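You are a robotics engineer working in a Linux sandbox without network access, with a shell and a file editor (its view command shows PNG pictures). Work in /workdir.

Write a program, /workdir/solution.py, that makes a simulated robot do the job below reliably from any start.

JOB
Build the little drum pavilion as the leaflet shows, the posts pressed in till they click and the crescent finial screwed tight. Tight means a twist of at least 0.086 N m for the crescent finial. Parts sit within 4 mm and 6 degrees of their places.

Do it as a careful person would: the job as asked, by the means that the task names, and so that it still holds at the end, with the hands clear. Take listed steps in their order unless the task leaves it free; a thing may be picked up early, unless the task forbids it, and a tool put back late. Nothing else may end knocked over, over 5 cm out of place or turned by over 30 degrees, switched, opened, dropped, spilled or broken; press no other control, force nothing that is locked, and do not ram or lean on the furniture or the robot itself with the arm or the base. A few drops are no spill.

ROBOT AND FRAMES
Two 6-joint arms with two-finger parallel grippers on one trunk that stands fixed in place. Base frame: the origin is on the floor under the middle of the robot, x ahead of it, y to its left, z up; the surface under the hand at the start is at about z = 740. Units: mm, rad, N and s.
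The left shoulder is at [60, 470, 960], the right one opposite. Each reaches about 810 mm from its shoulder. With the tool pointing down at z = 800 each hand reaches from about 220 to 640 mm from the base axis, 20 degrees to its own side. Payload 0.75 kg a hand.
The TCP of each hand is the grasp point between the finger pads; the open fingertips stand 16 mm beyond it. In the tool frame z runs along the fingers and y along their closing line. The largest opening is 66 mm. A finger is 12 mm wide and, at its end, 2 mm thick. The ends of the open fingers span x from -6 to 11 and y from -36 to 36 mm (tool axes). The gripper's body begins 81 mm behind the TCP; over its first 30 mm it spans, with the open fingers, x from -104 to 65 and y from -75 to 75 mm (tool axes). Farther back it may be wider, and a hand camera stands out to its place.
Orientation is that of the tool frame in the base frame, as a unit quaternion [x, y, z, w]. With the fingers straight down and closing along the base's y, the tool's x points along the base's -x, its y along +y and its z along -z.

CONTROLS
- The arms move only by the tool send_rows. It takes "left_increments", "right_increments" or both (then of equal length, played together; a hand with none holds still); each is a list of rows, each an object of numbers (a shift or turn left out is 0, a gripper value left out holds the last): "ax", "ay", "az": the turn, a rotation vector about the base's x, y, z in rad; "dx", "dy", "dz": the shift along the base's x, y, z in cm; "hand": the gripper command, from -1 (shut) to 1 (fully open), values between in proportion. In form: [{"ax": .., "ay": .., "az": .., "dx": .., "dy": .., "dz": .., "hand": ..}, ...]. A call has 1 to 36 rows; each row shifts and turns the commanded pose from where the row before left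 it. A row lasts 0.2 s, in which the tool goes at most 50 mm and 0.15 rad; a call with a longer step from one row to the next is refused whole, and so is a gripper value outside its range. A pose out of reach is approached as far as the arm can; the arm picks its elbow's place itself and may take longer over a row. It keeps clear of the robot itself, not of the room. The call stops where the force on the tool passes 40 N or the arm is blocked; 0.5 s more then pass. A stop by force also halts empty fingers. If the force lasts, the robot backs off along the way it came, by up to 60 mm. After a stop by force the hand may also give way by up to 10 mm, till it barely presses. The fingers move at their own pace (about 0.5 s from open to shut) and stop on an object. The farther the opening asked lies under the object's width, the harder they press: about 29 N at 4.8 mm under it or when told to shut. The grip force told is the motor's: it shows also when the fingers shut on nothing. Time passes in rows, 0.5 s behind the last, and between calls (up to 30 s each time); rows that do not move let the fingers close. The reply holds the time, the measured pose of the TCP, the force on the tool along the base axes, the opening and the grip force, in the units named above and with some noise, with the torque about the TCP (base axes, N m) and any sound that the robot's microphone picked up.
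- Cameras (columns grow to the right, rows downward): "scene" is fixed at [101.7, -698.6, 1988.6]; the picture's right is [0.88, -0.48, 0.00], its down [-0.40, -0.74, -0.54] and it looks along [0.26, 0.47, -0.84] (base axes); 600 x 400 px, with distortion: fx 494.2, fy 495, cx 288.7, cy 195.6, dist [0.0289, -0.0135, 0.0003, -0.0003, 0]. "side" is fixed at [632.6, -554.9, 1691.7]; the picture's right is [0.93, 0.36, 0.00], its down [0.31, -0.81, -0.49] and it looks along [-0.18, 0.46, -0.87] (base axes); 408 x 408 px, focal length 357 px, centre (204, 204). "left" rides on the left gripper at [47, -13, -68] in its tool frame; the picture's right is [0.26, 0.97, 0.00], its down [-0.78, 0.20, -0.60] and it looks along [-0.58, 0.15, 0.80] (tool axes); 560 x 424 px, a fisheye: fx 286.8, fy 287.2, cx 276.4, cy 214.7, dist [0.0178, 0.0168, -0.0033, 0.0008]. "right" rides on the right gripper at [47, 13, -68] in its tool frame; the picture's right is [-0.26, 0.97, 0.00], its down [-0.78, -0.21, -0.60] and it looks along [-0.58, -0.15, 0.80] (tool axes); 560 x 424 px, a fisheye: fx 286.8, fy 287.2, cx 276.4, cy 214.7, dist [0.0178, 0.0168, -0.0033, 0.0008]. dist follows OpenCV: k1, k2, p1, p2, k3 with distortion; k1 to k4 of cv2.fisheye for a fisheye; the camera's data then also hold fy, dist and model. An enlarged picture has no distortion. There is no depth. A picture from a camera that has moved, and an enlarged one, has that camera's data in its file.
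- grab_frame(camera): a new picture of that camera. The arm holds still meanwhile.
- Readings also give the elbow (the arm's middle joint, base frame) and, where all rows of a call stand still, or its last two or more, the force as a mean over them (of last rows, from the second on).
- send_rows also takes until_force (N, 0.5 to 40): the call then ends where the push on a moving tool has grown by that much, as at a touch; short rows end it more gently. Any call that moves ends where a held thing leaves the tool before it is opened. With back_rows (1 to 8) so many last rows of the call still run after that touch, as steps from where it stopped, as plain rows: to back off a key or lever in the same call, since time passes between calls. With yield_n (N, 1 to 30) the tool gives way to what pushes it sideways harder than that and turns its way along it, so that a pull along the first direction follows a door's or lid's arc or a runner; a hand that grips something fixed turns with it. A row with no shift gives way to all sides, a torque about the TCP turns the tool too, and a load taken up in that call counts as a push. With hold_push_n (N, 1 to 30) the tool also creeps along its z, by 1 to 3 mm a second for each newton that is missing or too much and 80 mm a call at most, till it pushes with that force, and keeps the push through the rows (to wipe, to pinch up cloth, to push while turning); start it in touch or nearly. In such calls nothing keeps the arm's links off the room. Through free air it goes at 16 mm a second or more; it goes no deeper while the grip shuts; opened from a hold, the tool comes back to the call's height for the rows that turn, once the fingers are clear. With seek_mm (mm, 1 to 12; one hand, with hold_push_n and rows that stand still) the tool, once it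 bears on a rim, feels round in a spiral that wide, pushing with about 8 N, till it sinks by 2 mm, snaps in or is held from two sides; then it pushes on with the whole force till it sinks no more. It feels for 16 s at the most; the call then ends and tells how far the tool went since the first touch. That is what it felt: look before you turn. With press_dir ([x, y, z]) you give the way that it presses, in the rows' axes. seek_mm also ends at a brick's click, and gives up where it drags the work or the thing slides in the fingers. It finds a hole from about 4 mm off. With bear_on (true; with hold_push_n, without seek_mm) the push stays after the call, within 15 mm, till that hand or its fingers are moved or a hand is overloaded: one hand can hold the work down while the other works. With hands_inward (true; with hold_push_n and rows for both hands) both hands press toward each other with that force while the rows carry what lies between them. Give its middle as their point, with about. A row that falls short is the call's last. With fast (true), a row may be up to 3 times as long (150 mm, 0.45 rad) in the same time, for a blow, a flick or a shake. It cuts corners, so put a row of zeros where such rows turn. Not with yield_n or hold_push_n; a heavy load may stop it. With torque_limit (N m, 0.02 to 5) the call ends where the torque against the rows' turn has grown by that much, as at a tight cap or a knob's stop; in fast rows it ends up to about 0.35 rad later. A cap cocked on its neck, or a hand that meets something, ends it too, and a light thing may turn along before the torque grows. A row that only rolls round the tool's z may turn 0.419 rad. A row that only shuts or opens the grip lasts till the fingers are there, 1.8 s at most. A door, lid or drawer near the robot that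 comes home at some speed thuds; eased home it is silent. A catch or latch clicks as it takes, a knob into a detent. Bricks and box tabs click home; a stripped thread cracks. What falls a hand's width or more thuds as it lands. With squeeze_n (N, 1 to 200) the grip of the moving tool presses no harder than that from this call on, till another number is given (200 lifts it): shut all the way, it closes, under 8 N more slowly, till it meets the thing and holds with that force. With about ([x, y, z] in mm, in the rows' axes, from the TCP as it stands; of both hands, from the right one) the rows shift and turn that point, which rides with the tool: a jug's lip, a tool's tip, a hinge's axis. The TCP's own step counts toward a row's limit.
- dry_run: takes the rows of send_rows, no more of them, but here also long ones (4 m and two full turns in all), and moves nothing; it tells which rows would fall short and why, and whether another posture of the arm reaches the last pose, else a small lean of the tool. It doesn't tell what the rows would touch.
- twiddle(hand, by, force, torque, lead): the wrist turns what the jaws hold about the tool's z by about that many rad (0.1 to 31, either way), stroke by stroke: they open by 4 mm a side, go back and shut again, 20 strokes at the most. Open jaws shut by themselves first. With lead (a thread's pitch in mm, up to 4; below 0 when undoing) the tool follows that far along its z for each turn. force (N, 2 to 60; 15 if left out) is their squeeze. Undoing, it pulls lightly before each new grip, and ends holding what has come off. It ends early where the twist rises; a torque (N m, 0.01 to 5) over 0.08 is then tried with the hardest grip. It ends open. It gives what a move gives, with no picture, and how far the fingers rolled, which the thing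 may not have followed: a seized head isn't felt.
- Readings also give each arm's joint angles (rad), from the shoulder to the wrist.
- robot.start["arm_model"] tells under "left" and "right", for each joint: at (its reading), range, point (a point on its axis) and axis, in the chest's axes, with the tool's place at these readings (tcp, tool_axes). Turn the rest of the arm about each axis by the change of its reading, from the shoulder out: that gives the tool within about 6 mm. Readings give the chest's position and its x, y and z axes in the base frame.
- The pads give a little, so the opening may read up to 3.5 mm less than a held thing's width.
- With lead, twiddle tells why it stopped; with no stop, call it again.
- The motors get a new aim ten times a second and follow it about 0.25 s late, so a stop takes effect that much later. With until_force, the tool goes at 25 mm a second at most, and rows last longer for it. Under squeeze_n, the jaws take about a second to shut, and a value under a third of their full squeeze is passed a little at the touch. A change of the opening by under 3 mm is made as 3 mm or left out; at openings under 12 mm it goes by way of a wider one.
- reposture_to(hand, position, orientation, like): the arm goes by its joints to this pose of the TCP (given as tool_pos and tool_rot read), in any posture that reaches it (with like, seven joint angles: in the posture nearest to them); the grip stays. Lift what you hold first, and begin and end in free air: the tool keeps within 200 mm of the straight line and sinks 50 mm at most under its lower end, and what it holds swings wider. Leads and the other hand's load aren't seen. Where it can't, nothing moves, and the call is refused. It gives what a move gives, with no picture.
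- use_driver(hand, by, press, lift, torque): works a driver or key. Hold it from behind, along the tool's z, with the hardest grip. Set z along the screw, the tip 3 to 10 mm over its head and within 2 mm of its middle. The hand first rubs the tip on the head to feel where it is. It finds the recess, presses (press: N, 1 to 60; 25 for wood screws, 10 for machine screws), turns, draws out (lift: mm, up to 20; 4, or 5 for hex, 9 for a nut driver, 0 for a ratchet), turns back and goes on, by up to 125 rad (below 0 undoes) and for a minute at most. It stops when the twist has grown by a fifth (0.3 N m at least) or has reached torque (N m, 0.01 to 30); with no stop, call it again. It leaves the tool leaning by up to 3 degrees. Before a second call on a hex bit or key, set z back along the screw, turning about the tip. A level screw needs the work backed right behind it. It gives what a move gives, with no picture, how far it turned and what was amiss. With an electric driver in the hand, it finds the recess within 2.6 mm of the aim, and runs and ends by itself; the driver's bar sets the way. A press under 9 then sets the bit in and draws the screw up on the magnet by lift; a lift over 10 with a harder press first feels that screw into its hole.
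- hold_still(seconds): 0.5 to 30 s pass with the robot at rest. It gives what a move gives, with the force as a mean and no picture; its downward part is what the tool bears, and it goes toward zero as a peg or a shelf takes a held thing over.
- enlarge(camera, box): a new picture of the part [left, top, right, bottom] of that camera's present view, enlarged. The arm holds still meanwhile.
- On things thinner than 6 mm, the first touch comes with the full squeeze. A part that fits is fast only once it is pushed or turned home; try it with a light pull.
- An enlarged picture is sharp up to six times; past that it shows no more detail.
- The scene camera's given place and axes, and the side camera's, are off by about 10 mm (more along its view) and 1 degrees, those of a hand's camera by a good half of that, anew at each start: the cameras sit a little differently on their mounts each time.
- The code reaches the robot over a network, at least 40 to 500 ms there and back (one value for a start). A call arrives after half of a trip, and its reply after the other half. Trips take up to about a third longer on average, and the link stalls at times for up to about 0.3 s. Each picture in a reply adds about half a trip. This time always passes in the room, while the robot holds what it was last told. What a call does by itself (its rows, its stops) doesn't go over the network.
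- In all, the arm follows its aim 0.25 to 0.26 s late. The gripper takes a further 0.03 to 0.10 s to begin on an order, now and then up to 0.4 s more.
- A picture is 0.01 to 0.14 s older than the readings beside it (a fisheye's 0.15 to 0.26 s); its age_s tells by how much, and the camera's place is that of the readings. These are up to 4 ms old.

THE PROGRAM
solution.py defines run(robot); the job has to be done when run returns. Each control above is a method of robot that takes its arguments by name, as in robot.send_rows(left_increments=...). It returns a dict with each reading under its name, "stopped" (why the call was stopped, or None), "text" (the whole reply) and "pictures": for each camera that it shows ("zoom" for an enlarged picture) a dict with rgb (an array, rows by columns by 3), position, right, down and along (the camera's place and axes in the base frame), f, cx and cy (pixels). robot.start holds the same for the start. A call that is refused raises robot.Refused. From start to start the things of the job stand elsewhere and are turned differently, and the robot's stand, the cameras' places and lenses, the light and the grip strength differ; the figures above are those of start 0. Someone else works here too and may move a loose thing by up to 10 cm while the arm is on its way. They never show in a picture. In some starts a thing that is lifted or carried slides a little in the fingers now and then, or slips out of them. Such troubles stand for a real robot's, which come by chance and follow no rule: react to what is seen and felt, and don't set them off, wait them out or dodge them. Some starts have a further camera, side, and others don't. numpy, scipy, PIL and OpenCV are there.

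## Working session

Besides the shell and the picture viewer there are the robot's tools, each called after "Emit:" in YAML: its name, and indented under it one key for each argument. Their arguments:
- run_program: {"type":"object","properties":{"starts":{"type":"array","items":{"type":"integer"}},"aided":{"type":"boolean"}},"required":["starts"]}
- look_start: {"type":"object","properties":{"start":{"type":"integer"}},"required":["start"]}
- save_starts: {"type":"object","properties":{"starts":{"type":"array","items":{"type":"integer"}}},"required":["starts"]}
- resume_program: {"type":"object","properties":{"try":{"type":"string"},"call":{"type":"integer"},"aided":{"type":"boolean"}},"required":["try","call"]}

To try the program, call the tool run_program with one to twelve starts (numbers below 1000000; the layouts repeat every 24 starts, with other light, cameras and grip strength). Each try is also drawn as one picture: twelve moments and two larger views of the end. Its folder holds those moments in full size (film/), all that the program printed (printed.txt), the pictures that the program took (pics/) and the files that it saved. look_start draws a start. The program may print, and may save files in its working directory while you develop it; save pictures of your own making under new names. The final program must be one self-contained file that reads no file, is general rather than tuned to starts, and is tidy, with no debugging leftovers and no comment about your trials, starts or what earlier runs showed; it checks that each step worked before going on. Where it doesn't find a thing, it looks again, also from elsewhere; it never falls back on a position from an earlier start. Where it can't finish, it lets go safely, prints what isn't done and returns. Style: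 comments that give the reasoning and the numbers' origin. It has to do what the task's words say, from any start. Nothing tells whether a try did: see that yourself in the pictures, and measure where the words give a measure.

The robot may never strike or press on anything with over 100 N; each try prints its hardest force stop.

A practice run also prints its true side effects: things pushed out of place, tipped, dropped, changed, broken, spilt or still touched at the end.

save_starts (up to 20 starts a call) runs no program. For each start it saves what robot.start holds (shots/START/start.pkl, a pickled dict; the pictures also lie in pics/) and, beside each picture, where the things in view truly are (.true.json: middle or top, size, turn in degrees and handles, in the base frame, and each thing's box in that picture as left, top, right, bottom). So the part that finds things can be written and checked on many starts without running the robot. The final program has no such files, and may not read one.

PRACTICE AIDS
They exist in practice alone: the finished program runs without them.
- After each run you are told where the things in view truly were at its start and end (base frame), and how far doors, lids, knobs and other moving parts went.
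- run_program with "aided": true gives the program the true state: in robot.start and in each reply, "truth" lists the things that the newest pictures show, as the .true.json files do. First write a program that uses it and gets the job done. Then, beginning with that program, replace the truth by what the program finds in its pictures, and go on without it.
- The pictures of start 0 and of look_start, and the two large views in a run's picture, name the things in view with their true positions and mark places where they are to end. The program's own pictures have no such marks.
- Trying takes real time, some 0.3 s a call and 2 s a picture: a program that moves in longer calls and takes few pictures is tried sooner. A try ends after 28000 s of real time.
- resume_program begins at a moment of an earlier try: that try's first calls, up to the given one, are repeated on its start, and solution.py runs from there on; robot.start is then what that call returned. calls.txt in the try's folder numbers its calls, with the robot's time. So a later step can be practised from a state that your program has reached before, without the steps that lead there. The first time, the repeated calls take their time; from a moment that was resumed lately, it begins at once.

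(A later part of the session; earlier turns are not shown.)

```bash
cd /workdir && cat src/f_arm.py src/g_bench.py
```

```text
# ---------------------------------------------------------------------------
# An arm: where its tool and camera truly are, and moves that allow for its joints' friction
# ---------------------------------------------------------------------------
# A joint comes to rest off its command: it sags under the hand's weight, and friction holds it back.
# Both grow with the weight's lever about it. Fitted to the readings, this leaves about 0.7 mm at the tool.
SAG = np.array([0, 41.5, 23.4, 40, 40, 0]) * 1e-6  # rad for each mm of lever
FRICTION = np.array([1.6, 2.2, 5.5, 3.3, 3.2, 1.3]) * 1e-3
LOAD_FRICTION = np.array([0, 23.6, 0, 0, 0, 0]) * 1e-6
PLAY = spread(0.15, 0.5)  # what the fixed errors of the joints leave unexplained at each stop
STIFFNESS = np.array([200, 200, 200, 60, 60, 30]) * 1000.0  # N mm for each rad that a joint is held off


class Setback(Exception):
    """Something didn't work out; the step may be tried again."""


class Stopped(Setback):
    """A move ended early."""


class Defeat(Exception):
    """The job can't be finished."""


class Arm:
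    def __init__(self, robot, belief, hand):
        self.robot, self.belief, self.hand = robot, belief, hand
        # The stated errors: degrees in the joints, millimetres in the stand, about 6 mm and 0.5 degrees in the mount.
        self.root = belief.add(at(*SHOULDER[hand]), spread(0.2, 7))
        self.offsets = belief.add(np.zeros(6), np.eye(6) * (1.8 * DEG) ** 2)
        self.play = belief.add(np.eye(4), PLAY)
        self.mount = belief.add(MOUNT[hand], spread(0.45, (3.5, 4, 6.5)))
        self.lens = Picture(robot.start["pictures"][hand], hand)
        self.owed, self.sense = np.zeros(3), np.ones(6)
        self.held = self.taken_from = None
        self.shut = self.clicked = False
        self.read(robot.start)
        self.aim, self.command = self.q, self.q - self.lag(self.q, 0)

    def read(self, reply):
        # The tool's pose is told more finely than the joints are.
        coarse = np.delete(reply[self.hand + "_joint angles"], 2)
        fine = inverse(self.hand, frame(Rotation.from_quat(reply[self.hand + "_tool_rot"]).as_rotvec(),
                                        reply[self.hand + "_tool_pos"]), coarse)
        self.q = coarse if fine is None else fine
        self.opening, self.twist = reply[self.hand + "_opening"], reply[self.hand + "_moment"][2]
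        self.clicked |= "snap" in reply.get("text", "")
        self.belief.reset(self.play, np.eye(4), PLAY)

    def place(self):
        root = Place().then(self.root).moved(at(*-SHOULDER[self.hand]))
        q = self.q + self.offsets.value
        tool = forward(self.hand, q)
        slope = adjoint(root.pose @ at(*tool[:3, 3])) @ jacobian(self.hand, q)
        return Place(root.pose @ tool, root.slopes + ((self.offsets, slope),)).then(self.play)

    def eye(self):
        return self.place().then(self.mount)

    @property
    def pose(self):
        return self.place().pose

    @property
    def stand(self):
        return self.root.value @ at(*-SHOULDER[self.hand])

    def pose_at(self, q):
        return self.stand @ forward(self.hand, q + self.offsets.value)

    def joints_for(self, pose):
        """The readings at which the tool truly has this pose (None: out of reach)."""
        q = inverse(self.hand, inv(self.stand) @ pose)
        if q is None:
            return None
        q = q - self.offsets.value
        # Near a straight elbow or wrist, the robot's joints no longer follow the rows as they are meant.
        usable = (q > JOINT_LOW + 0.1).all() and (q < JOINT_HIGH - 0.1).all() and q[2] > 0.45 and q[4] > 0.2
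        return q if usable else None

    def reach(self, pose):
        q = self.joints_for(pose)
        if q is None:
            raise Setback(f"the {self.hand} arm doesn't reach")
        return q

    def strain(self, pose):
        """How awkward a pose is for this arm: about 0 to 3, inf if it can't be had."""
        q = self.joints_for(pose)
        if q is None:
            return np.inf
        return (max(0, 1.1 - q[2]) / 0.4) ** 2 + (max(0, 0.6 - q[4]) / 0.25) ** 2 + 0.3 * q[3] ** 2 + 0.1 * q[5] ** 2

    def bodies(self, q=None):
        """The hand and the forearm as (shape, pose)."""
        tool = self.pose if q is None else self.pose_at(q)
        wrist = self.stand @ links(self.hand, (self.q if q is None else q) + self.offsets.value)[3]
        return [(hand_shape(self.hand, round(self.opening)), tool), (FOREARM_SHAPE, wrist)]

    def snap(self, points=None, border=14):
        """A picture by the hand's camera, enlarged as far as these points of the room stay in it."""
        if points is None:
            data = self.robot.grab_frame(camera=self.hand)["pictures"][self.hand]
        else:
            size = self.lens.size
            pixels = self.lens.project(apply(inv(self.eye().pose), points)).clip(0, size)
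            half = np.clip(np.ptp(pixels, axis=0).max() / 2 + border, size[0] / 12, size[1] / 2)  # sharp up to 6 times
            middle = np.clip((pixels.min(0) + pixels.max(0)) / 2, half, size - half)
            box = [int(value) for value in (*(middle - half), *(middle + half))]
            data = self.robot.enlarge(camera=self.hand, box=box)["pictures"]["zoom"]
        self.belief.loosen(self.play, PLAY)
        return Picture(data, self.hand)

    def anchor(self):
        """Commands the pose that the arm has, with no push left in it. Rows let the command stray; this doesn't."""
        q = self.q - self.lag(self.q, 0)
        pose = forward(self.hand, q)
        with suppress(self.robot.Refused):  # as it is near the other arm
            self.read(self.robot.reposture_to(hand=self.hand, position=pose[:3, 3].tolist(),
                                              orientation=Rotation.from_matrix(pose[:3, :3]).as_quat().tolist(),
                                              like=np.insert(q, 2, 0).tolist()))
            self.command = q
        self.aim, self.owed = self.q, np.zeros(3)
        return self.command is q

    def send(self, commands, opening=None, **options):
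        """Sends commands for the joints as rows of the tool's pose."""
        rows, start, load = [], self.q, self.held
        self.shut = self.shut if opening is None else opening == 0
        for q in commands:
            before, after = forward(self.hand, self.command), forward(self.hand, q)
            turn, shift = six(after @ inv(before))[:3], after[:3, 3] - before[:3, 3] + self.owed
            count = int(max(norm(turn) / 0.149, norm(shift) / 49.5)) + 1
            row = dict(zip(("ax", "ay", "az", "dx", "dy", "dz"), (np.r_[turn, shift / 10] / count).tolist()))
            rows += [row if opening is None else {**row, "hand": 2 * opening / WIDE_OPEN - 1}] * count
            self.command, self.owed = q, np.zeros(3)
        for first in range(0, len(rows), 36):
            reply = self.robot.send_rows(**{self.hand + "_increments": rows[first:first + 36]}, **options)
            self.read(reply)
            if self.held and self.opening < 0.3 * self.held.kind.width:
                self.held.lose()
                self.held = None
            if reply["stopped"] or "out of reach" in reply["text"]:
                self.command = self.q
                self.anchor()
                raise Stopped(f"the {self.hand} arm was stopped: {reply['stopped'] or 'out of reach'}")
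        self.belief.loosen(self.offsets, np.eye(6) * (0.04 * DEG) ** 2 * norm(self.q - start))
        if self.held is not load:
            raise Setback(f"the {load.kind.name} slipped out of the fingers")

    def lag(self, q, sense):
        """Readings less commands at these joint angles, after each joint turned in this sense (1 or -1)."""
        slopes = jacobian(self.hand, q)
        lever = -slopes[5] + np.cross(slopes[:3].T, 120 * forward(self.hand, q)[:3, 2])[:, 2]  # the hand's weight lies 120 mm back
        return SAG * lever - sense * (FRICTION + LOAD_FRICTION * np.abs(lever))

    def follow(self, path, opening=None, rest=1, **options):
        """Leads the joints' readings through the path, each command ahead by its joint's lag."""
        commands = []
        for q in path:
            self.sense = np.where(np.abs(q - self.aim) > 1e-4, np.sign(q - self.aim), self.sense)
            ready = self.aim - self.lag(self.aim, self.sense)
            if not commands and np.abs(ready - self.command).max() > 0.004:
                commands.append(ready)  # first take up the friction, so that all joints set off together
            commands.append(q - self.lag(q, self.sense))
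            self.aim = q
        self.send(commands + commands[-1:] * rest, opening, **options)

    def learn_lag(self):
        """After a move through free air: a share of its error, such as a load's sag, is made up in the next."""
        self.owed = 0.3 * (forward(self.hand, self.aim) - forward(self.hand, self.q))[:3, 3].clip(-8, 8)

    def line(self, end, step, start=None):
        """Joint angles along the straight way to a tool pose, about step mm apart."""
        start = self.pose_at(self.aim) if start is None else start
        way = six(inv(start) @ end)
        count = int(np.hypot(norm(way[3:]), 200 * norm(way[:3])) / step) + 1
        return [self.reach(between(start, end, (k + 1) / count)) for k in range(count)]

    def move(self, end, step):
        self.follow(self.line(end, step))
        self.learn_lag()

    def set_opening(self, opening, **options):
        self.send([self.command], opening, **options)

    def relax(self):
        """Takes all push off: the commands go to the middle of the friction around where the joints are."""
        if not self.anchor():
            self.send([self.q - self.lag(self.q, 0)])
# ---------------------------------------------------------------------------
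# The bench: looking at things, and getting about between them
# ---------------------------------------------------------------------------
def raised(pose, height):
    return at(z=height) @ pose


class Bench:
    def __init__(self, robot):
        self.robot, self.belief, self.things = robot, Belief(), []
        self.arms = [Arm(robot, self.belief, hand) for hand in HANDS]

    def other(self, arm):
        return self.arms[arm is self.arms[0]]

    def add(self, kind, carrier=None, pose=np.eye(4)):
        self.things.append(Thing(self.belief, kind, carrier, pose))
        return self.things[-1]

    def obstacles(self, *but):
        return [(thing.shape, thing.pose) for thing in self.things if thing.known and thing not in but] + FURNITURE

    def screens(self, arm, but=None):
        """All that may hide a thing from the arm's camera, as Outline takes it."""
        back = inv(arm.eye().pose)
        screens = [(finger_shape(round(arm.opening)), back @ arm.pose, 1.0)]
        screens += [(shape, back @ pose, 2.0) for shape, pose in self.other(arm).bodies()]
        return screens + [(thing.shape, back @ thing.pose, 0.8 if thing.kind.depth else -0.3)
                          for thing in self.things if thing.known and thing is not but]

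    def calibrate_camera(self, arm):
        """The open fingers are always in view, and show how the camera sits on the hand."""
        shape = finger_shape(round(arm.opening, 1))
        for points in (None, apply(arm.pose, shape.points)):
            picture = arm.snap(points)
            guess, covariance = self.belief.expect(arm.eye(), arm.place())
            fit = Fit(picture, shape, guess, 2 * covariance)
            if fit.support > 0.5:
                self.belief.learn(arm.eye, arm.place, fit.pose, fit.weight, fit.pull)

    def match(self, arm, picture, thing, shape=None):
        """Looks for the thing where it is believed to be, then within its slack. Tells whether it was seen."""
        guess, covariance = self.belief.expect(arm.eye(), thing.place())
        shape, screens = shape or thing.shape, self.screens(arm, thing)[:3 if shape else None]
        fit = Fit(picture, shape, guess, 2 * covariance + spread(0.1, 0.15), screens)
        if fit.support < 0.85 or fit.surprise > 4:
            loose = Fit(picture, shape, guess, 3 * covariance + thing.slack(), screens)
            if loose.support > 0.6 and (loose.support > fit.support + 0.1 or fit.surprise > 4):
                self.belief.loosen(thing.where, thing.slack())
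                fit = loose
        if fit.support < 0.55 or fit.count < 25:
            return False
        self.belief.learn(arm.eye, thing.place, fit.pose, fit.weight, fit.pull)
        return True

    def look_at(self, arm, thing):
        return self.match(arm, arm.snap(thing.corners), thing)

    def room(self, arm, q, obstacles, opening):
        """How far the hand, its load and the forearm are from everything at these joint angles."""
        (_, tool), forearm = arm.bodies(q)
        moving = [(hand_shape(arm.hand, round(opening)), tool), forearm]
        if arm.held:
            moving.append((arm.held.shape, tool @ arm.held.where.value))
        return min(clearance(shape, pose, obstacles, min(30, apply(pose, shape.corners)[:, 2].min() - TABLE))
                   for shape, pose in moving)

    def route(self, arm, start, goal, opening):
        """A path for the joints: straight if that is free, else over the top, and drawn in toward the shoulder."""
        obstacles = self.obstacles(arm.held) + self.other(arm).bodies()
        ends = [(arm.pose_at(q)[:3, 3], self.room(arm, q, obstacles, opening)) for q in (start, goal)]
        lowest, best = min(point[2] for point, _ in ends), (-np.inf, None)
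        for rise, pull in sorted(product((0, 30, 60, 100, 140, 190, 250, 310), (0, 70, 150)), key=sum):
            vias = [self.lifted(arm, q, max(0, lowest + rise - point[2]), pull) for q, (point, _) in zip((start, goal), ends)]
            path, margin = self.paced(arm, [start, *vias, goal]), np.inf
            for q in [q for a, b in zip([start] + path, path) for q in ((a + b) / 2, b)]:
                here = arm.pose_at(q)[:3, 3]
                # Fast moves stray by up to 20 mm; less is asked near the ends, where the pace is slow.
                wanted = min(22, *(room - 2 + 0.2 * norm(here - point) for point, room in ends))
                margin = min(margin, self.room(arm, q, obstacles, opening) - wanted, 100 * (q[4] - 0.15))
                if margin <= best[0]:
                    break
            if margin >= 0:
                return path
            best = max(best, (margin, path), key=lambda option: option[0])
        if best[0] < -14:
            raise Setback(f"no free way for the {arm.hand} arm")
        return best[1]

    @staticmethod
    def lifted(arm, q, rise, pull):
        """The joints with the tool higher by rise, and nearer the shoulder by pull or by what the reach demands."""
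        pose = raised(forward(arm.hand, q), rise)
        wrist = pose[:3, 3] - WRIST * pose[:3, 2] - SHOULDER[arm.hand]
        span, out = max(585, norm(wrist - rise * UP)), norm(wrist[:2])
        allowed = min(max(out - pull, min(out, 220)), np.sqrt(max(span ** 2 - wrist[2] ** 2, 1)))
        result = inverse(arm.hand, at(*wrist[:2] * (allowed / out - 1)) @ pose)
        return q if result is None else result

    @staticmethod
    def paced(arm, corners):
        """Rows along straight lines in the joints, setting off and ending gently."""
        fine = np.vstack([np.linspace(a, b, 8) for a, b in zip(corners, corners[1:])])
        poses = [forward(arm.hand, q) for q in fine]
        steps = np.array([six(inv(a) @ b) for a, b in zip(poses, poses[1:])])
        sizes = np.max([norm(steps[:, :3], axis=1) / 0.13, norm(steps[:, 3:], axis=1) / 36,
                        np.abs(np.diff(fine, axis=0)).max(1) / 0.2], 0)
        marks = np.r_[0, np.cumsum(sizes + 1e-9)]
        count = int(marks[-1]) + 3
        pace = np.minimum(1, np.minimum(np.arange(count) + 1, count - np.arange(count)) / 3)
        return list(np.array([np.interp(np.cumsum(pace) / pace.sum() * marks[-1], marks, joint) for joint in fine.T]).T)

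    def go(self, arm, pose, opening=None, then=()):
        goal, other = arm.reach(pose), self.other(arm)
        if min(clearance(*body, other.bodies(), 70) for body in arm.bodies(goal)) < 60:
            self.park(other)
        arm.follow(self.route(arm, arm.aim, goal, max(arm.opening, opening or 0)) + list(then), opening, rest=2)
        arm.learn_lag()

    @staticmethod
    def viewpoint(arm, point, distance, heading, tilt):
        """The tool pose that has the point at this distance in the camera's free view, just past the fingertips."""
        pose = pointing(heading, tilt)
        sight = MOUNT[arm.hand][:3, 3] + distance * unit(np.array([-0.35, 0.12 * SIDE[arm.hand], 0.93]))
        return at(*(point - apply(pose, sight))) @ pose

    def face(self, arm, points, tools=(), but=None):
        """Brings the arm to where it sees these points from the side.

        The other arm may be going to work there with these tool poses: then the two cameras are to look
        across each other, since each measures poorly along its own line of sight.
        """
        worker, middle = self.other(arm), points.mean(0)
        working = [body for tool in tools for height in (0, 50)
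                   for body in worker.bodies(self.lifted(worker, worker.reach(tool), height, 0))] or worker.bodies()
        obstacles = self.obstacles(worker.held)
        blinds = self.obstacles(worker.held, but) + working[:2]
        other_sight = unit(middle - (working[0][1] @ worker.mount.value)[:3, 3])
        outward = np.arctan2(*(middle - SHOULDER[arm.hand])[1::-1])

        def cost(pose):
            if arm.strain(pose) > 3:
                return np.inf
            hand, eye = hand_shape(arm.hand, WIDE_OPEN), (pose @ arm.mount.value)[:3, 3]
            sight = unit(middle - eye)
            if clearance(hand, pose, obstacles) < 30 or clearance(hand, pose, working, 70) < 70:
                return np.inf
            hidden = ~arm.lens.shows(arm.lens.project(apply(inv(pose @ arm.mount.value), points)), 25)
            for shape, place in blinds + [(finger_shape(WIDE_OPEN), pose)]:
                local = apply(inv(place), np.vstack([eye, points]))
                for solid in shape.solids:
                    hidden |= solid.entry(local[0], local[1:], 1.0) < 0.97
            return (0.5 * arm.strain(pose) + 6 * hidden.mean() + 3 * (sight @ other_sight) ** 2
                    + 2 * (sight[2] + 0.5) ** 2 + norm(middle - eye) / 200)

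        options = [self.viewpoint(arm, middle, distance, outward + turn * DEG, tilt * DEG) for distance, turn, tilt
                   in product((220, 280, 340), range(-60, 61, 15), (10, 25, 40, 50))]
        costs = [cost(pose) for pose in options]
        if min(costs) < cost(arm.pose_at(arm.aim)) - 0.5:
            self.go(arm, options[np.argmin(costs)], WIDE_OPEN)
        elif arm.opening < WIDE_OPEN - 3 and cost(arm.pose) < np.inf:
            arm.set_opening(WIDE_OPEN)

    def park(self, arm):
        side = SIDE[arm.hand]
        self.go(arm, pointing(-side * 20 * DEG, 0, (350, side * 300, 1070)), None if arm.held else WIDE_OPEN)

    def wake(self):
        for arm in self.arms:
            arm.anchor()
            self.park(arm)
            arm.anchor()
            self.calibrate_camera(arm)
```

```bash
cd /workdir && cat src/h_finder.py src/i_handling.py
```

```text
# ---------------------------------------------------------------------------
# Finding things whose place isn't known
# ---------------------------------------------------------------------------
# Three overlapping squares (middle, half width) cover the table as far as the arms reach.
LEFT_AREA, MIDDLE_AREA, RIGHT_AREA = (((460, y), 200) for y in (320, 0, -280))


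class Finder(Bench):
    def overview(self, arm, area, turn=0.0):
        """A picture of the area from high above, turned by this much from the way out from the shoulder."""
        middle, reach = np.r_[area[0], TABLE], area[1]
        heading = np.arctan2(*(middle - SHOULDER[arm.hand])[1::-1]) + turn
        poses = [self.viewpoint(arm, middle, 260 + 1.4 * reach, heading, tilt * DEG) for tilt in range(-15, 31, 5)]
        self.go(arm, min(poses, key=lambda pose: arm.strain(pose) + 20 * (1 + pose[2, 2])), WIDE_OPEN)
        return arm.snap(middle + np.array(circle(reach + 50, 0)))

    def whole(self, thing):
        """The thing's shape with all that it carries."""
        shape = thing.shape
        for other in self.things:
            if other.carrier is thing:
                shape = shape.joined(self.whole(other), other.where.value)
        return shape

    def seek(self, arm, picture, thing, area, rests):
        """Scans the picture for a lost thing. A find counts once an enlarged picture bears it out."""
        kind, shape, eye = thing.kind, self.whole(thing), arm.eye().pose
        rise = 4 if kind.depth else 0  # a part may lie on the table or on a tray
        found = []
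        for rest in rests:
            turn = 2 * np.pi if rest is not UPRIGHT else 2 * np.pi / kind.twins if kind.twins else 0
            rest = rest @ at(*-kind.shape.middle)
            found += scan(picture, eye, shape, raised(rest, TABLE + rise - apply(rest, shape.points)[:, 2].min()), turn, *area)
        screens, obstacles = self.screens(arm), self.obstacles()

        def fit_in(view, pose):
            """The scan has put the outline within a step of the truth; height and lean are known from the table."""
            self.belief.reset(thing.where, pose, thing.in_room(spread((kind.wobble, kind.wobble, 20), (40, 40, rise + 0.05)), pose))
            guess, covariance = self.belief.expect(arm.eye(), thing.place())
            outline = Outline(picture, shape, guess, border=-200)
            slopes = (outline.slopes() / outline.scale[:, None, None]).reshape(-1, 6)
            covariance = inv(inv(2 * covariance) + slopes.T @ slopes * 2 / len(slopes) / shape.coarseness ** 2)
            return Fit(view, shape, guess, covariance, screens)

        poses = []
        for cost, pose in sorted(found, key=lambda item: item[0])[:200]:
            new = all(norm(apply(pose, shape.corners) - apply(other, shape.corners), axis=1).max() > 4 * shape.coarseness
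                      for other in poses)
            if cost < 0.7 and len(poses) < 8 and new and all(
                    other.gap(apply(inv(place) @ pose, kind.shape.middle)) > -3 for other, place in obstacles):
                poses.append(pose)
        rough = sorted(((fit_in(picture, pose), pose) for pose in poses), key=lambda item: -item[0].support - item[0].weakest)
        for first, pose in rough[:3]:
            if first.support > 0.4:
                fit = fit_in(arm.snap(apply(eye @ first.pose, shape.corners)), pose)
                if fit.support > 0.68 and fit.weakest > 0.5 and fit.surprise < 5:
                    self.belief.learn(arm.eye, thing.place, fit.pose, fit.weight, fit.pull)
                    thing.lost = False
                    return

    def survey(self, area, things, turn=0.0, fallen=True, arm=None):
        things = [thing for thing in things if thing.lost]
        if not things:
            return
        free = [each for each in self.arms if not each.held]
        arm = arm or min(free, key=lambda each: norm(area[0] - SHOULDER[each.hand][:2]))
        picture = self.overview(arm, area, turn)
        for thing in things:
            self.seek(arm, picture, thing, area, thing.kind.rests[:None if fallen else 1])

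    def find_lost(self, things):
        """Looks near where each thing was (it may have been moved by 10 cm), then all over, from three sides."""
        if not any(thing.lost for thing in things):
            return
        for arm in self.arms:
            self.park(arm)
        areas = [(thing.pose[:2, 3], 150) for thing in things if thing.lost and thing.pose[0, 3] > 0]
        for turn, area in product((0, 40 * DEG, -40 * DEG), areas + [LEFT_AREA, MIDDLE_AREA, RIGHT_AREA]):
            with suppress(Setback):
                self.survey(area, things, turn)
        for thing in things:
            if thing.lost:
                raise Defeat(f"the {thing.kind.name} is nowhere to be seen")
# ---------------------------------------------------------------------------
# Handling: choosing a grip, picking up, lining up by sight, lowering, letting go
# ---------------------------------------------------------------------------
TILTS = np.arange(0, 51, 5) * DEG
STANDOFF = 45  # the hand comes in and leaves over this length, along its fingers
FULL_SQUEEZE = 200  # lifts the limit on the grip
HOVER = 5  # the gap under a part while it is lined up


def grip_pose(kind, point, heading, tilt):
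    """The tool's pose in the part's frame."""
    return pointing(heading, tilt, point) @ at(*(kind.deep * UP - PAD))


def twins_of(kind, pose):
    count = kind.twins or len(ANY_WAY)
    return [pose @ at(yaw=2 * np.pi * k / count) for k in range(count)]


class Handler(Finder):
    def hold_cost(self, arm, tool, opening, obstacles, least=-1):
        """How bad it is to have the hand there and to come and go: by the arm's strain and the room left."""
        poses = [tool, tool @ at(z=-STANDOFF), raised(tool, 25)]
        strain = max(arm.strain(pose) for pose in poses)
        if strain == np.inf:
            return strain
        room = min(clearance(hand_shape(arm.hand, opening), pose, obstacles, 16) for pose in poses)
        return strain + ((16 - room) / 6) ** 2 if room > least else np.inf

    def choose_grip(self, thing, seat):
        """The arm and the grip that suit both where the part is and its seat."""
        kind, pose, obstacles = thing.kind, thing.pose, self.obstacles(thing)
        options = []
        for arm, point, tilt in product(self.arms, kind.grips, TILTS):
            grips = [grip_pose(kind, point, heading, tilt) for heading in kind.headings]
            taking = [self.hold_cost(arm, pose @ grip, kind.opening, obstacles) for grip in grips]
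            for k in np.argsort(taking)[:1 if kind.twins == 0 else 3]:
                if taking[k] < np.inf:
                    leaving = min(self.hold_cost(arm, twin @ grips[k], kind.opening, obstacles)
                                  for twin in twins_of(kind, seat))
                    # The nearer to its foot a part is held, the less it swivels in the fingers.
                    options.append((taking[k] + leaving + norm(point) / 40 + 3 * (tilt - 10 * DEG) ** 2, arm, grips[k]))
        if not options or min(option[0] for option in options) == np.inf:
            raise Setback(f"no grip for the {kind.name}")
        return min(options, key=lambda option: option[0])[1:]

    def grasp(self, thing, seat):
        """Closes in on the part, looking at each stop, and shuts the fingers on it."""
        kind = thing.kind
        arm, grip = self.choose_grip(thing, seat)
        arm.anchor()
        far = next(back for back in (100, 75, STANDOFF) if arm.strain(thing.pose @ grip @ at(z=-back)) < np.inf)
        self.go(arm, thing.pose @ grip @ at(z=-far), kind.opening)
        for back in (STANDOFF, STANDOFF / 2, 0, 0, 0):
            if not self.look_at(arm, thing) and not self.look_at(arm, thing):
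                if thing.carrier:
                    thing.carrier.lost = True
                thing.lose()
                raise Setback(f"the {kind.name} isn't where it was")
            if norm(six(inv(arm.pose) @ thing.pose @ grip)[3:] / (1.2, 0.8, 1.2)) < 1:
                break
            if back and self.hold_cost(arm, thing.pose @ grip, kind.opening, self.obstacles(thing), -3) == np.inf:
                raise Setback(f"the {kind.name} needs another grip")
            arm.move(thing.pose @ grip @ at(z=-back), 16 if back == STANDOFF else 8)
        arm.set_opening(0, squeeze_n=FULL_SQUEEZE)
        if not max(kind.width - 4, 0.3 * kind.width) < arm.opening < kind.width + 2:
            self.belief.loosen(thing.where, thing.slack())
            raise Setback(f"the fingers didn't close on the {kind.name}")
        if thing.carrier:
            self.belief.loosen(thing.carrier.where, thing.carrier.slack() / 100)
        arm.held, arm.taken_from = thing, thing.pose
        thing.hang_on(arm)
        self.belief.loosen(thing.where, spread(0.5, 0.6) + thing.slack() / 8)
        return arm

    def pick(self, thing, seat):
        arm = self.grasp(thing, seat)
        arm.move(raised(arm.pose_at(arm.aim), max(25, thing.kind.depth + 8)), 5)
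        self.look_at(arm, thing)
        return arm

    def best_twin(self, arm, seat):
        """Of the turns that leave the held part looking the same, the one that suits the arm best at the seat."""
        thing = arm.held
        twins, obstacles = twins_of(thing.kind, seat), self.obstacles(thing)
        costs = [self.hold_cost(arm, twin @ inv(thing.where.value), thing.kind.opening, obstacles, -3) for twin in twins]
        if min(costs) == np.inf:
            raise Setback(f"the {thing.kind.name} can't be put in as it is held")
        return inv(seat) @ twins[np.argmin(costs)]

    @staticmethod
    def tool_for(arm, pose):
        """The pose to ask of the arm so that what it holds has this one."""
        return pose @ inv(arm.held.where.value) @ inv(arm.play.value)

    @staticmethod
    def miss(thing, pose):
        """How far the part's foot is off the pose: sideways, upward, and its lean."""
        off = inv(pose) @ thing.pose
        foot = thing.shape.points[thing.shape.points[:, 2] < thing.shape.points[:, 2].min() + 1]
        if thing.kind is FINIAL or not thing.kind.twins:
            foot = foot.mean(0, keepdims=True)
        shifts = apply(off, foot) - foot
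        return norm(shifts[:, :2], axis=1).max(), shifts[:, 2].max(), lean_of(off)

    def watch(self, seat):
        """Both cameras measure the part and its carrier, each in one picture. Tells whether the part was seen."""
        thing, seen = seat.thing, []
        self.belief.loosen(thing.where, thing.slack() / 400)
        for arm in self.arms:
            picture = arm.snap(np.vstack([seat.points, thing.corners]))
            seen.append([self.match(arm, picture, each) for each in (seat.carrier, thing)])
        carrier_seen, thing_seen = np.any(seen, 0)
        if not carrier_seen:
            (seat.carrier.carrier or seat.carrier).lose()
            raise Setback(f"the {seat.carrier.kind.name} isn't where it was")
        return thing_seen

    def line_up(self, arm, seat):
        """Brings the held part just over its seat."""
        thing, height = arm.held, seat.kind.depth + HOVER
        for attempt in range(7):
            if not self.watch(seat):
                self.belief.loosen(thing.where, 2 * thing.slack())  # it may have slid in the fingers
                continue
            aside, above, _ = self.miss(thing, raised(seat.pose, height))
            if attempt and aside < 0.7 + 0.4 * attempt and abs(above) < 3:
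                return
            arm.move(self.tool_for(arm, raised(seat.pose, height)), 4)
        raise Setback(f"the {thing.kind.name} can't be lined up")

    def enter(self, arm, seat):
        """Lowers the lined-up part by 5 mm past the first touch. The arm is soft, so a part that lands
        on the rim is pressed only lightly; it is then rubbed round in widening circles till it sinks."""
        mouth = self.tool_for(arm, raised(seat.pose, seat.kind.depth - 5))
        arm.follow(arm.line(mouth, 2.5))
        for radius in (1.2, 2.4, None):
            if self.miss(arm.held, seat.pose)[1] < seat.kind.depth - 2.2:
                return True
            if radius:
                arm.follow([arm.reach(at(*point) @ mouth) for point in circle(radius, 0, sides=10) + [(radius, 0, 0), (0, 0, 0)]])
        return False

    def settle(self, arm, seat):
        aside = at(*seat.carrier.pose[:3, :3] @ seat.aside)
        near, home = (self.tool_for(arm, aside @ raised(seat.pose, z)) for z in (min(3, seat.kind.depth - 4), -1.8))
        arm.follow(arm.line(near, 2.5) + arm.line(home, 2.5, near))
        self.belief.loosen(seat.carrier.where, seat.carrier.slack() / 100)

    def insert(self, arm, seat):
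        """Carries the held part to its seat and lowers it in, till both cameras agree that it is home."""
        thing = arm.held
        seat.local = seat.local @ self.best_twin(arm, seat.pose)
        over = raised(seat.pose, thing.kind.depth)
        self.face(self.other(arm), seat.points, [self.tool_for(arm, over)])
        self.go(arm, self.tool_for(arm, raised(over, 20)))
        for _ in range(3):
            self.line_up(arm, seat)
            if self.enter(arm, seat) or thing.kind.depth < 5:
                self.settle(arm, seat)
            if self.watch(seat) and self.miss(thing, seat.pose)[1] < np.clip(thing.kind.depth - 2.5, 1.5, 3):
                return
            arm.move(self.tool_for(arm, raised(thing.pose, thing.kind.depth + HOVER - self.miss(thing, seat.pose)[1])), 4)
        raise Setback(f"the {thing.kind.name} doesn't go in")

    def let_go(self, arm, carrier):
        thing, arm.held = arm.held, None
        thing.hang_on(carrier)
        self.belief.loosen(thing.where, spread(1.5, 1))
        arm.set_opening(thing.kind.opening)
        arm.move(arm.pose_at(arm.aim) @ at(z=-STANDOFF), 7)

    def set_down(self, arm, pose):
        """Puts the held part down where no close fit is needed."""
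        self.go(arm, self.tool_for(arm, raised(pose, 25)))
        arm.follow(arm.line(self.tool_for(arm, raised(pose, -1)), 3))
        self.let_go(arm, None)

    def back_off(self, arm):
        """Gets the hand out of a tight spot: with a part straight up, else back along its fingers."""
        if not arm.held and arm.shut:
            arm.set_opening(min(arm.opening + 8, WIDE_OPEN))
        if self.room(arm, arm.q, self.obstacles(arm.held), arm.opening) < 20:
            with suppress(Setback):
                tool = arm.pose_at(arm.aim)
                arm.move(raised(tool, arm.held.kind.depth + 10) if arm.held else tool @ at(z=-STANDOFF), 5)
```

```bash
cd /workdir && cat src/k_job.py dev/shim.py dev/res.py dev/ck.py
```

```text
# ---------------------------------------------------------------------------
# The job
# ---------------------------------------------------------------------------
TRIES = 5
FACING = -np.pi / 2  # the base's turn at which its front is toward the robot
PITCH, DOME_TOP = 0.8, 83.6  # the rod's M5 thread, and where the finial comes to bear in the roof's frame
# Tight is 0.086 N m. The twist read is good to 0.025 N m, so well over that is asked for.
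TWIST_WANTED, TWIST_ENOUGH = 0.16, 0.125


class Builder(Handler):
    def __init__(self, robot):
        super().__init__(robot)
        self.base, self.racks, self.drum, self.roof = (self.add(kind) for kind in (BASE, RACKS, DRUM, ROOF))
        self.others = [self.add(kind) for kind in (BEAM, BEAM, DOME, FINIAL)]
        self.tray = self.add(TRAY)
        for kind, pose in RACKED:
            self.add(kind, self.racks, pose)
        self.seats = leaflet(self.base, self.roof)
        self.steps = ([("find the parts", self.find_kit), ("keep the drum from rolling", self.chock_drum),
                       ("set the base in reach", self.set_base)]
                      + [(f"put in a {seat.kind.name}", partial(self.fill, seat)) for seat in self.seats]
                      + [("screw the finial tight", self.screw), ("check all parts", self.inspect)])

    def build(self):
        while self.steps:
            self.attempt(*self.steps[0])
            self.steps.pop(0)

    def attempt(self, name, step):
        for _ in range(TRIES):
            try:
                if step != self.find_kit:
                    self.find_lost([thing for thing in self.things if thing is not self.tray])
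                return step()
            except Setback as setback:
                print(f"{name}: {setback}")
                for arm in self.arms:
                    with suppress(Setback):
                        self.back_off(arm)
        raise Defeat(f"no success in {TRIES} tries")

    def finish(self):
        """Puts back whatever is still held and takes the hands clear."""
        for arm in self.arms:
            with suppress(Setback):
                self.back_off(arm)
                if arm.held:
                    self.set_down(arm, arm.taken_from)
            with suppress(Setback):
                self.park(arm)

    def find_kit(self):
        """A first look where each thing is likeliest; whatever this misses is then sought everywhere."""
        self.wake()
        for arm, area, things in zip(self.arms, (LEFT_AREA, RIGHT_AREA),
                                     ([self.racks, self.drum], [self.roof, *self.others, self.tray])):
            # The base lies flat at a known height, so it shows each arm's errors and ties the two together.
            self.survey(MIDDLE_AREA, [self.base], arm=arm)
            if self.base.known:
                self.match(arm, self.overview(arm, (self.base.pose[:2, 3], 90)), self.base)
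            self.survey(area, things, fallen=False, arm=arm)

    def chock_drum(self):
        """Taking parts from the tray jolts it: a drum that lies near its rim could roll off the table."""
        x, y, _ = (inv(self.racks.pose) @ self.drum.pose)[:3, 3]
        if not self.drum.carrier and abs(x) < 85 and abs(y) < 115:
            return
        arm = self.drum.carrier or self.pick(self.drum, self.racks.pose @ CHOCKS)
        local = CHOCKS @ self.best_twin(arm, self.racks.pose @ CHOCKS)
        self.go(arm, self.tool_for(arm, raised(self.racks.pose @ local, 70)))
        self.match(arm, arm.snap(), self.racks, self.whole(self.racks))
        self.set_down(arm, self.racks.pose @ local)

    # -- the base --------------------------------------------------------------------------------------------
    def base_way(self):
        """Poses that bring the base between the trays, facing the robot, where both hands reach every seat."""
        start = self.base.pose
        things = [thing for thing in self.things if thing.known and thing.carrier is None and thing is not self.base]
        obstacles = [(thing.shape, thing.pose) for thing in things]
        parts = [(thing.shape, thing.pose) for thing in things if thing.kind.depth]
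        # The trays reach 155 mm from their middles, so there is table under the base's middle and well before it.
        x = self.racks.pose[0, 3] - 110
        goal = max((at(x, y, BASE_TOP, FACING) for y in range(-200, 201, 5)),
                   key=lambda pose: clearance(BASE.shape, pose, obstacles, 15) + clearance(BASE.shape, pose, parts, 60) / 8
                   - abs(pose[1, 3] - 10) / 20)
        if norm((goal - start)[:3, 3]) < 20 and abs(wrap(yaw_of(start) - FACING)) < 8 * DEG:
            return []
        ways = []
        for share, shift in product((0, 0.3, 0.6, 1), range(-45, 46, 9)):
            pivot = between(goal, start, share)[:3, 3] + (0, shift, 0)
            stops, way = [start, at(*pivot, yaw_of(start)), at(*pivot, FACING), goal], [start]
            for a, b in zip(stops, stops[1:]):
                step = six(inv(a) @ b)
                count = int(norm(step[:3]) / 0.17 + norm(step[3:]) / 20) + 1
                way += [between(a, b, (k + 1) / count) for k in range(count)]
            rubs = [12 - clearance(BASE.shape, pose, obstacles, 12) for pose in way]
            ways.append((max(rubs) + np.sum(rubs) / 10 + (pivot[0] - x) / 30 + abs(shift) / 30, way))
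        return min(ways, key=lambda option: option[0])[1]

    def set_base(self):
        for _ in range(6):
            way = self.base_way()
            if not way:
                return
            self.drag_base(way)

    def drag_base(self, way):
        """The base is too heavy and too wide to lift. This pinches the bridge between its slots and drags it
        along the way, as far as one grip reaches."""
        base, options = self.base, []
        for arm, heading, tilt, roll in product(self.arms, BASE.headings, np.arange(-30, 51, 10) * DEG, (0, -0.2, 0.2)):
            grip = at(z=-4 - 17 * abs(roll)) @ frame((0, roll, 0)) @ grip_pose(BASE, (0, 0, 0), heading, tilt)
            strains = np.array([max(arm.strain(pose @ grip), arm.strain(pose @ grip @ at(z=-STANDOFF))) for pose in way])
            count = np.argmax(np.r_[strains, np.inf] > 3)
            if count > 1:
                options.append((strains[:count].max() + 6 * tilt ** 2 + 60 * abs(roll) - count, arm, grip, count))
        if not options:
            raise Setback("the base is out of reach")
        _, arm, grip, count = min(options, key=lambda option: option[0])
        self.park(self.other(arm))
        self.go(arm, base.pose @ grip @ at(z=-STANDOFF), BASE.opening)
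        for back in (20, 17, 0):
            if not self.match(arm, arm.snap(), base):
                base.lose()
                raise Setback("the base isn't where it was")
            arm.move(base.pose @ grip @ at(z=-back), 6)
        arm.set_opening(0, squeeze_n=FULL_SQUEEZE)
        if abs(arm.opening - BASE.width) > 4:
            self.belief.loosen(base.where, base.slack())
            raise Setback("the fingers didn't close on the base")
        try:
            arm.follow([q for a, b in zip([base.pose] + way[1:], way[1:count]) for q in arm.line(b @ grip, 20, a @ grip)])
            arm.relax()
        finally:
            end = arm.pose @ inv(grip)
            self.belief.reset(base.where, at(*end[:2, 3], BASE_TOP, yaw_of(end)), base.slack())
        arm.set_opening(BASE.opening)
        arm.move(arm.pose_at(arm.aim) @ at(z=-STANDOFF), 7)
        for thing in (self.racks, *self.others):  # it may have brushed them
            self.belief.loosen(thing.where, thing.slack() / 4)
        if not self.match(arm, arm.snap(), base):
            base.lose()
            raise Setback("the base didn't follow")

    # -- the parts -------------------------------------------------------------------------------------------
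    def fill(self, seat):
        taken = [each.thing for each in self.seats]
        thing = seat.thing = seat.thing or next(t for t in self.things if t.kind is seat.kind and t not in taken)
        arm = thing.carrier if thing.carrier in self.arms else self.pick(thing, seat.pose)
        arm.clicked = False
        self.insert(arm, seat)
        if thing.kind is POST:
            self.press(arm, seat)
        self.let_go(arm, seat.carrier)
        if not self.watch(seat) and not arm.clicked:
            thing.lose()
            raise Setback(f"the {thing.kind.name} didn't stay")
        if thing.kind is POST:  # it is one with the base now, and shows the cameras where the base is
            self.base.shape = self.base.shape.joined(thing.shape, seat.local)
            self.things.remove(thing)
        elif not self.sits(seat, 0.75):
            raise Setback(f"the {thing.kind.name} sits askew")

    def sits(self, seat, share):
        """Whether the part is within this share of the 4 mm and 6 degrees allowed."""
        off, middle = inv(seat.pose) @ seat.thing.pose, seat.kind.shape.middle
        return norm(apply(off, middle) - middle) < 4 * share and lean_of(off) < 6 * DEG * share

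    def press(self, arm, seat):
        """Pushes straight down, ever harder, till the post clicks. Each joint is set off by its share of the force."""
        q = arm.reach(self.tool_for(arm, raised(seat.pose, -0.5)))
        for force in (6, 9, 12, 15, 18):
            if arm.clicked or self.miss(seat.thing, seat.pose)[1] < -3:
                break
            arm.follow([q - force * jacobian(arm.hand, q)[5] / STIFFNESS], rest=2)
        arm.relax()
        if not arm.clicked:
            raise Setback("the post didn't click")

    # -- the finial ------------------------------------------------------------------------------------------
    def plan_strokes(self, finial):
        """The rod is too far out for an upright hand, so a tilted one swings about it.
        Gives the arm, its grip and the angles that a stroke runs through (clockwise from above)."""
        foot, obstacles, options = at(*finial.pose[:3, 3]), self.obstacles(finial), []
        for arm, tilt, swing in product(self.arms, TILTS, (60, 50, 40, 30)):
            grip = grip_pose(FINIAL, FINIAL.grips[0], np.arctan2(*(foot[:3, 3] - SHOULDER[arm.hand])[1::-1]), tilt)
            cost = max(self.hold_cost(arm, foot @ at(yaw=a * DEG) @ grip, FINIAL.opening, obstacles) for a in (swing, 0, -swing))
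            options.append((cost + 4 * tilt ** 2 - swing / 20, arm, grip, np.arange(swing, -swing - 1, -5) * DEG))
        cost, *plan = min(options, key=lambda option: option[0])
        if cost == np.inf:
            raise Setback("the finial is out of reach")
        return plan

    def screw(self):
        seat, roof_seat = self.seats[-1], next(each for each in self.seats if each.kind is ROOF)
        finial, roof = seat.thing, self.roof
        finial.shape = SPUN_FINIAL
        arm, grip, angles = self.plan_strokes(finial)

        def tool(angle, share=0.0):
            """The roof has play on the beams; with share, the hand eases it back toward their middle."""
            drift = ((roof_seat.pose - roof.pose)[:3, 3] * (1, 1, 0)).clip(-1.5, 1.5)
            return at(*apply(roof.pose, (0, 0, finial.where.value[2, 3])) + share * drift, angle) @ grip

        def twists(enough=np.inf):
            """Turns in steps of 5 degrees and reads the twist, as means of two neighbouring readings."""
            readings = []
            for angle in angles[1:15]:
                arm.follow([arm.reach(tool(angle))], rest=2)
                readings.append(arm.twist)
                if len(readings) > 1 and np.mean(readings[-2:]) > enough:
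                    break
            return np.convolve(readings, (0.5, 0.5), "valid")

        def swing_back():
            arm.relax()
            arm.set_opening(FINIAL.opening)
            self.belief.loosen(roof.where, spread((0.05, 0.05, 0.7), (1, 1, 0.05)))
            self.belief.loosen(finial.where, spread(0.1, (0.1, 0.1, 0.3)))
            now = yaw_of(arm.pose_at(arm.aim) @ inv(grip))
            arm.follow([arm.reach(tool(angle)) for angle in np.linspace(now, angles[0], int((angles[0] - now) / 0.14) + 2)])
            arm.learn_lag()
            for each in self.arms:
                picture = each.snap(np.vstack([roof.corners, finial.corners]) if each is arm else seat.points)
                self.match(each, picture, roof)
            if not self.look_at(self.other(arm), finial) and not self.watch(seat):
                raise Setback("the finial can't be seen")
            arm.move(tool(angles[0]), 4)

        self.face(self.other(arm), seat.points, [tool(angle) for angle in (angles[0], 0, angles[-1])], finial)
        self.go(arm, tool(0) @ at(z=-STANDOFF), FINIAL.opening)
        self.watch(seat)
        arm.move(tool(0), 6)
        swing_back()
        idle = twists().mean()  # the joints' own friction, read with open fingers
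        turned_by, best = 0.0, []
        for _ in range(60):
            swing_back()
            if best and (best[-1] > TWIST_WANTED or sum(twist > TWIST_ENOUGH for twist in best) > 1):
                break
            # The thread runs free for about six turns. A light grip slips on the nut before it could strip it.
            bearing = turned_by > 2 * np.pi * 6.3
            if not bearing:
                arm.set_opening(0, squeeze_n=20)
                try:
                    arm.follow([arm.reach(tool(angle, k / len(angles))) for k, angle in enumerate(angles)], torque_limit=0.12)
                    turned_by += angles[0] - angles[-1]
                except Stopped:
                    swing_back()
                    bearing = finial.where.value[2, 3] < DOME_TOP + 1.5 * PITCH
            if bearing:
                arm.set_opening(0, squeeze_n=FULL_SQUEEZE)
                best.append(twists(idle + TWIST_WANTED).max() - idle)
        else:
            raise Defeat("the finial doesn't get tight")
        print(f"the finial is tight: {max(best):.2f} N m")
        arm.move(arm.pose_at(arm.aim) @ at(z=-STANDOFF), 7)

    # -- the last look ---------------------------------------------------------------------------------------
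    def inspect(self):
        for seat in self.seats:
            if seat.kind in (BEATER, PLAQUE, ROOF):
                self.belief.loosen(seat.thing.where, spread(2, 0.7))
                for arm in self.arms:
                    self.face(arm, seat.points, but=seat.thing)
                seen = self.watch(seat)
                print(seat.kind.name, seen, self.sits(seat, 1), sixd(inv(seat.pose) @ seat.thing.pose))


def run(robot):
    builder = Builder(robot)
    try:
        builder.build()
    except (Defeat, robot.Refused) as reason:
        print(f"Giving up: {reason}. Not done: " + "; ".join(name for name, _ in builder.steps))
    builder.finish()


# ======================= development shim =======================
import sys, time, pickle, traceback, os, builtins
cv2.setNumThreads(1)
np.set_printoptions(suppress=True, linewidth=220, precision=1, floatmode='fixed')
class D: n=0; clock=0; truth=None; bench=None; out=None; rec=[]; last=None; pic=None; t0=0; draw=True
def log(*a): builtins.print(*[('%.2f'%x if isinstance(x,float) else np.array(x) if isinstance(x,tuple) else x) for x in a],file=D.out)
def print(*a):
    a=[('%.2f'%x if isinstance(x,float) else '(%.1f %.1f %.1fdeg)'%(x[0],x[1],x[2]/DEG) if isinstance(x,tuple) else x) for x in a]
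    log('>>>',*a); builtins.print(D.n,*a)
def sixd(T): x=six(T); x[:3]/=DEG; return x
def flush():
    if D.pic is not None and D.draw: cv2.imwrite('v%04d.jpg'%D.pic[0],D.pic[1][...,::-1],[1,88])
    D.pic=None
class Spy:
    def __init__(s,robot): s.r=robot; s.start=robot.start; s.Refused=robot.Refused; D.rec.append(('start',{},dict(robot.start))); D.truth=robot.start.get('truth'); D.lens=robot.start.get('pictures')
    def __getattr__(s,name):
        def call(**k):
            try: r=getattr(s.r,name)(**k)
            except s.Refused as e: log('REFUSED',name,e); D.rec.append((name,k,str(e))); raise
            D.n+=1; D.clock=r.get('clock',D.clock)
            D.rec.append((name,k,dict(r,pictures={c:{a:b for a,b in p.items() if a!='rgb'} for c,p in (r.get('pictures') or {}).items()})))
            if r.get('pictures'):
                flush(); D.truth=r.get('truth'); D.pic=(D.n,np.array(list(r['pictures'].values())[0]['rgb']).copy())
            else:
                h=k.get('hand') or ('left' if 'left_increments' in k else 'right')
                f=sys._getframe(1); names=[]
                while f and len(names)<5: names.append(f.f_code.co_name); f=f.f_back
                log('#%d t%.0f'%(D.n,D.clock),h[0],'/'.join([n for n in names if n not in('send','follow')][:2]),len(k.get(h+'_increments',())),'p',np.array(r[h+'_tool_pos']),'F',np.array(r[h+'_force']),'M',r[h+'_moment'],'o',str(r[h+'_opening']),str(r[h+'_gripper_force']),r.get('stopped') or '',
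                    [l for l in r['text'].split('\n') if not l.startswith(('left_','right_','chest','clock','left joints allow','right joints allow'))] or '')
            return r
        return call
_learn=Belief.learn; _match=Bench.match; _fit=Fit.__init__; _lag=Arm.learn_lag
def fit(s,*a,**k): _fit(s,*a,**k); D.fits.append(s)
D.fits=[]; Fit.__init__=fit
def true_of(thing):
    c=[t for t in D.truth or () if t['name'].split()[-1]==thing.kind.name]
    if not c: return ''
    m=apply(thing.pose,thing.kind.shape.middle); t=min(c,key=lambda t:norm(m-t['centre']))
    return 'true%s y%d T%d err%s'%(np.array(t['centre']).astype(int),t['yaw'],t['tilt'],m-t['centre'])
def match(s,arm,picture,thing,*a,**k):
    D.fits=[]; before=inv(arm.eye().pose)@thing.pose; ok=_match(s,arm,picture,thing,*a,**k)
    for f,c in zip(D.fits,((0,255,255) if ok else (255,0,0),(0,255,0) if ok else (255,0,255))):
        if D.pic and len(f.outline.points):
            for u in f.outline.pixels: cv2.circle(D.pic[1],tuple(int(v) for v in np.rint(u*16)),12,c,-1,cv2.LINE_AA,4)
    log('  v%d'%D.n,arm.hand[0],thing.kind.name,'ok' if ok else 'NO',' '.join('%.2f/%d/%.1f'%(f.support,f.count,getattr(f,'surprise',0)) for f in D.fits),'d',sixd(inv(before)@inv(arm.eye().pose)@thing.pose),true_of(thing))
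    return ok
Bench.match=match
def lag(s,*a):
    log('    err',(s.q-s.aim)*1e3,'tip',(forward(s.hand,s.q)-forward(s.hand,s.aim))[:3,3],'lag',(s.q-s.command)*1e3,''.join('-+'[int(k>0)] for k in s.sense),'q',np.array2string(s.q,precision=2)); _lag(s,*a)
Arm.learn_lag=lag
_miss=Handler.miss
def miss(thing,pose):
    m=_miss(thing,pose); log('      miss %.1f %.1f'%m[:2],sixd(inv(pose)@thing.pose)); return m
Handler.miss=staticmethod(miss)
_run=globals().get('run')
def run(robot):
    D.out=open('out.txt','w',buffering=1); D.t0=time.time()
    try: (globals().get('trial') or _run)(Spy(robot))
    except Exception: log(traceback.format_exc()); print(' | '.join(l.strip()[-70:] for l in traceback.format_exc().split('\n') if not l.startswith('    '))[-300:])
    finally:
        flush(); pickle.dump(D.rec,open('rec.pkl','wb')); log('real',D.t0,time.time()-D.t0,'cpu',time.process_time())
G={id(v):k for k,v in list(globals().items()) if isinstance(v,(Kind,Shape)) or isinstance(v,type) and v.__module__==Kind.__module__}
class PK(pickle.Pickler):
    def persistent_id(s,o): return 'robot' if isinstance(o,Spy) else G.get(id(o))
class UP_(pickle.Unpickler):
    def persistent_load(s,n): return D.robot if n=='robot' else globals()[n]
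_attempt=Builder.attempt
def attempt(b,name,step):
    for a in b.arms: a.lens.log=a.lens.light=a.lens.rgb=None
    PK(open('ck_%d.pkl'%D.n,'wb')).dump(b); log('STEP',name,D.n,'t%.0f'%D.clock); return _attempt(b,name,step)
Builder.attempt=attempt
def restore(robot,path):
    D.robot=robot; D.n=int(path[:-4].split('_')[-1]); return UP_(open(path,'rb')).load()
_seek=Finder.seek
def seek(s,arm,picture,thing,*a):
    D.fits=[]; t0=time.process_time(); _seek(s,arm,picture,thing,*a)
    if D.pic and not thing.lost:
        for u in D.fits[-1].outline.pixels: cv2.circle(D.pic[1],tuple(int(v) for v in np.rint(u*16)),12,(0,255,255),-1,cv2.LINE_AA,4)
    log('  seek v%d'%D.n,arm.hand[0],thing.kind.name,'LOST' if thing.lost else 'found','%.0fs'%(time.process_time()-t0),' '.join('%.2f/%.2f'%(f.support,f.weakest)+('' if f.outline.picture is picture else '/%.1f*'%f.surprise) for f in D.fits),'' if thing.lost else sixd(thing.pose),'' if thing.lost else true_of(thing))
Finder.seek=seek
def trial(robot):
    b=restore(robot,CK)
    try: b.build()
    except Defeat as e: print('DEFEAT',e)
    b.finish()
CK='/workdir/runs/026_start8/ck_s_759.pkl'
```

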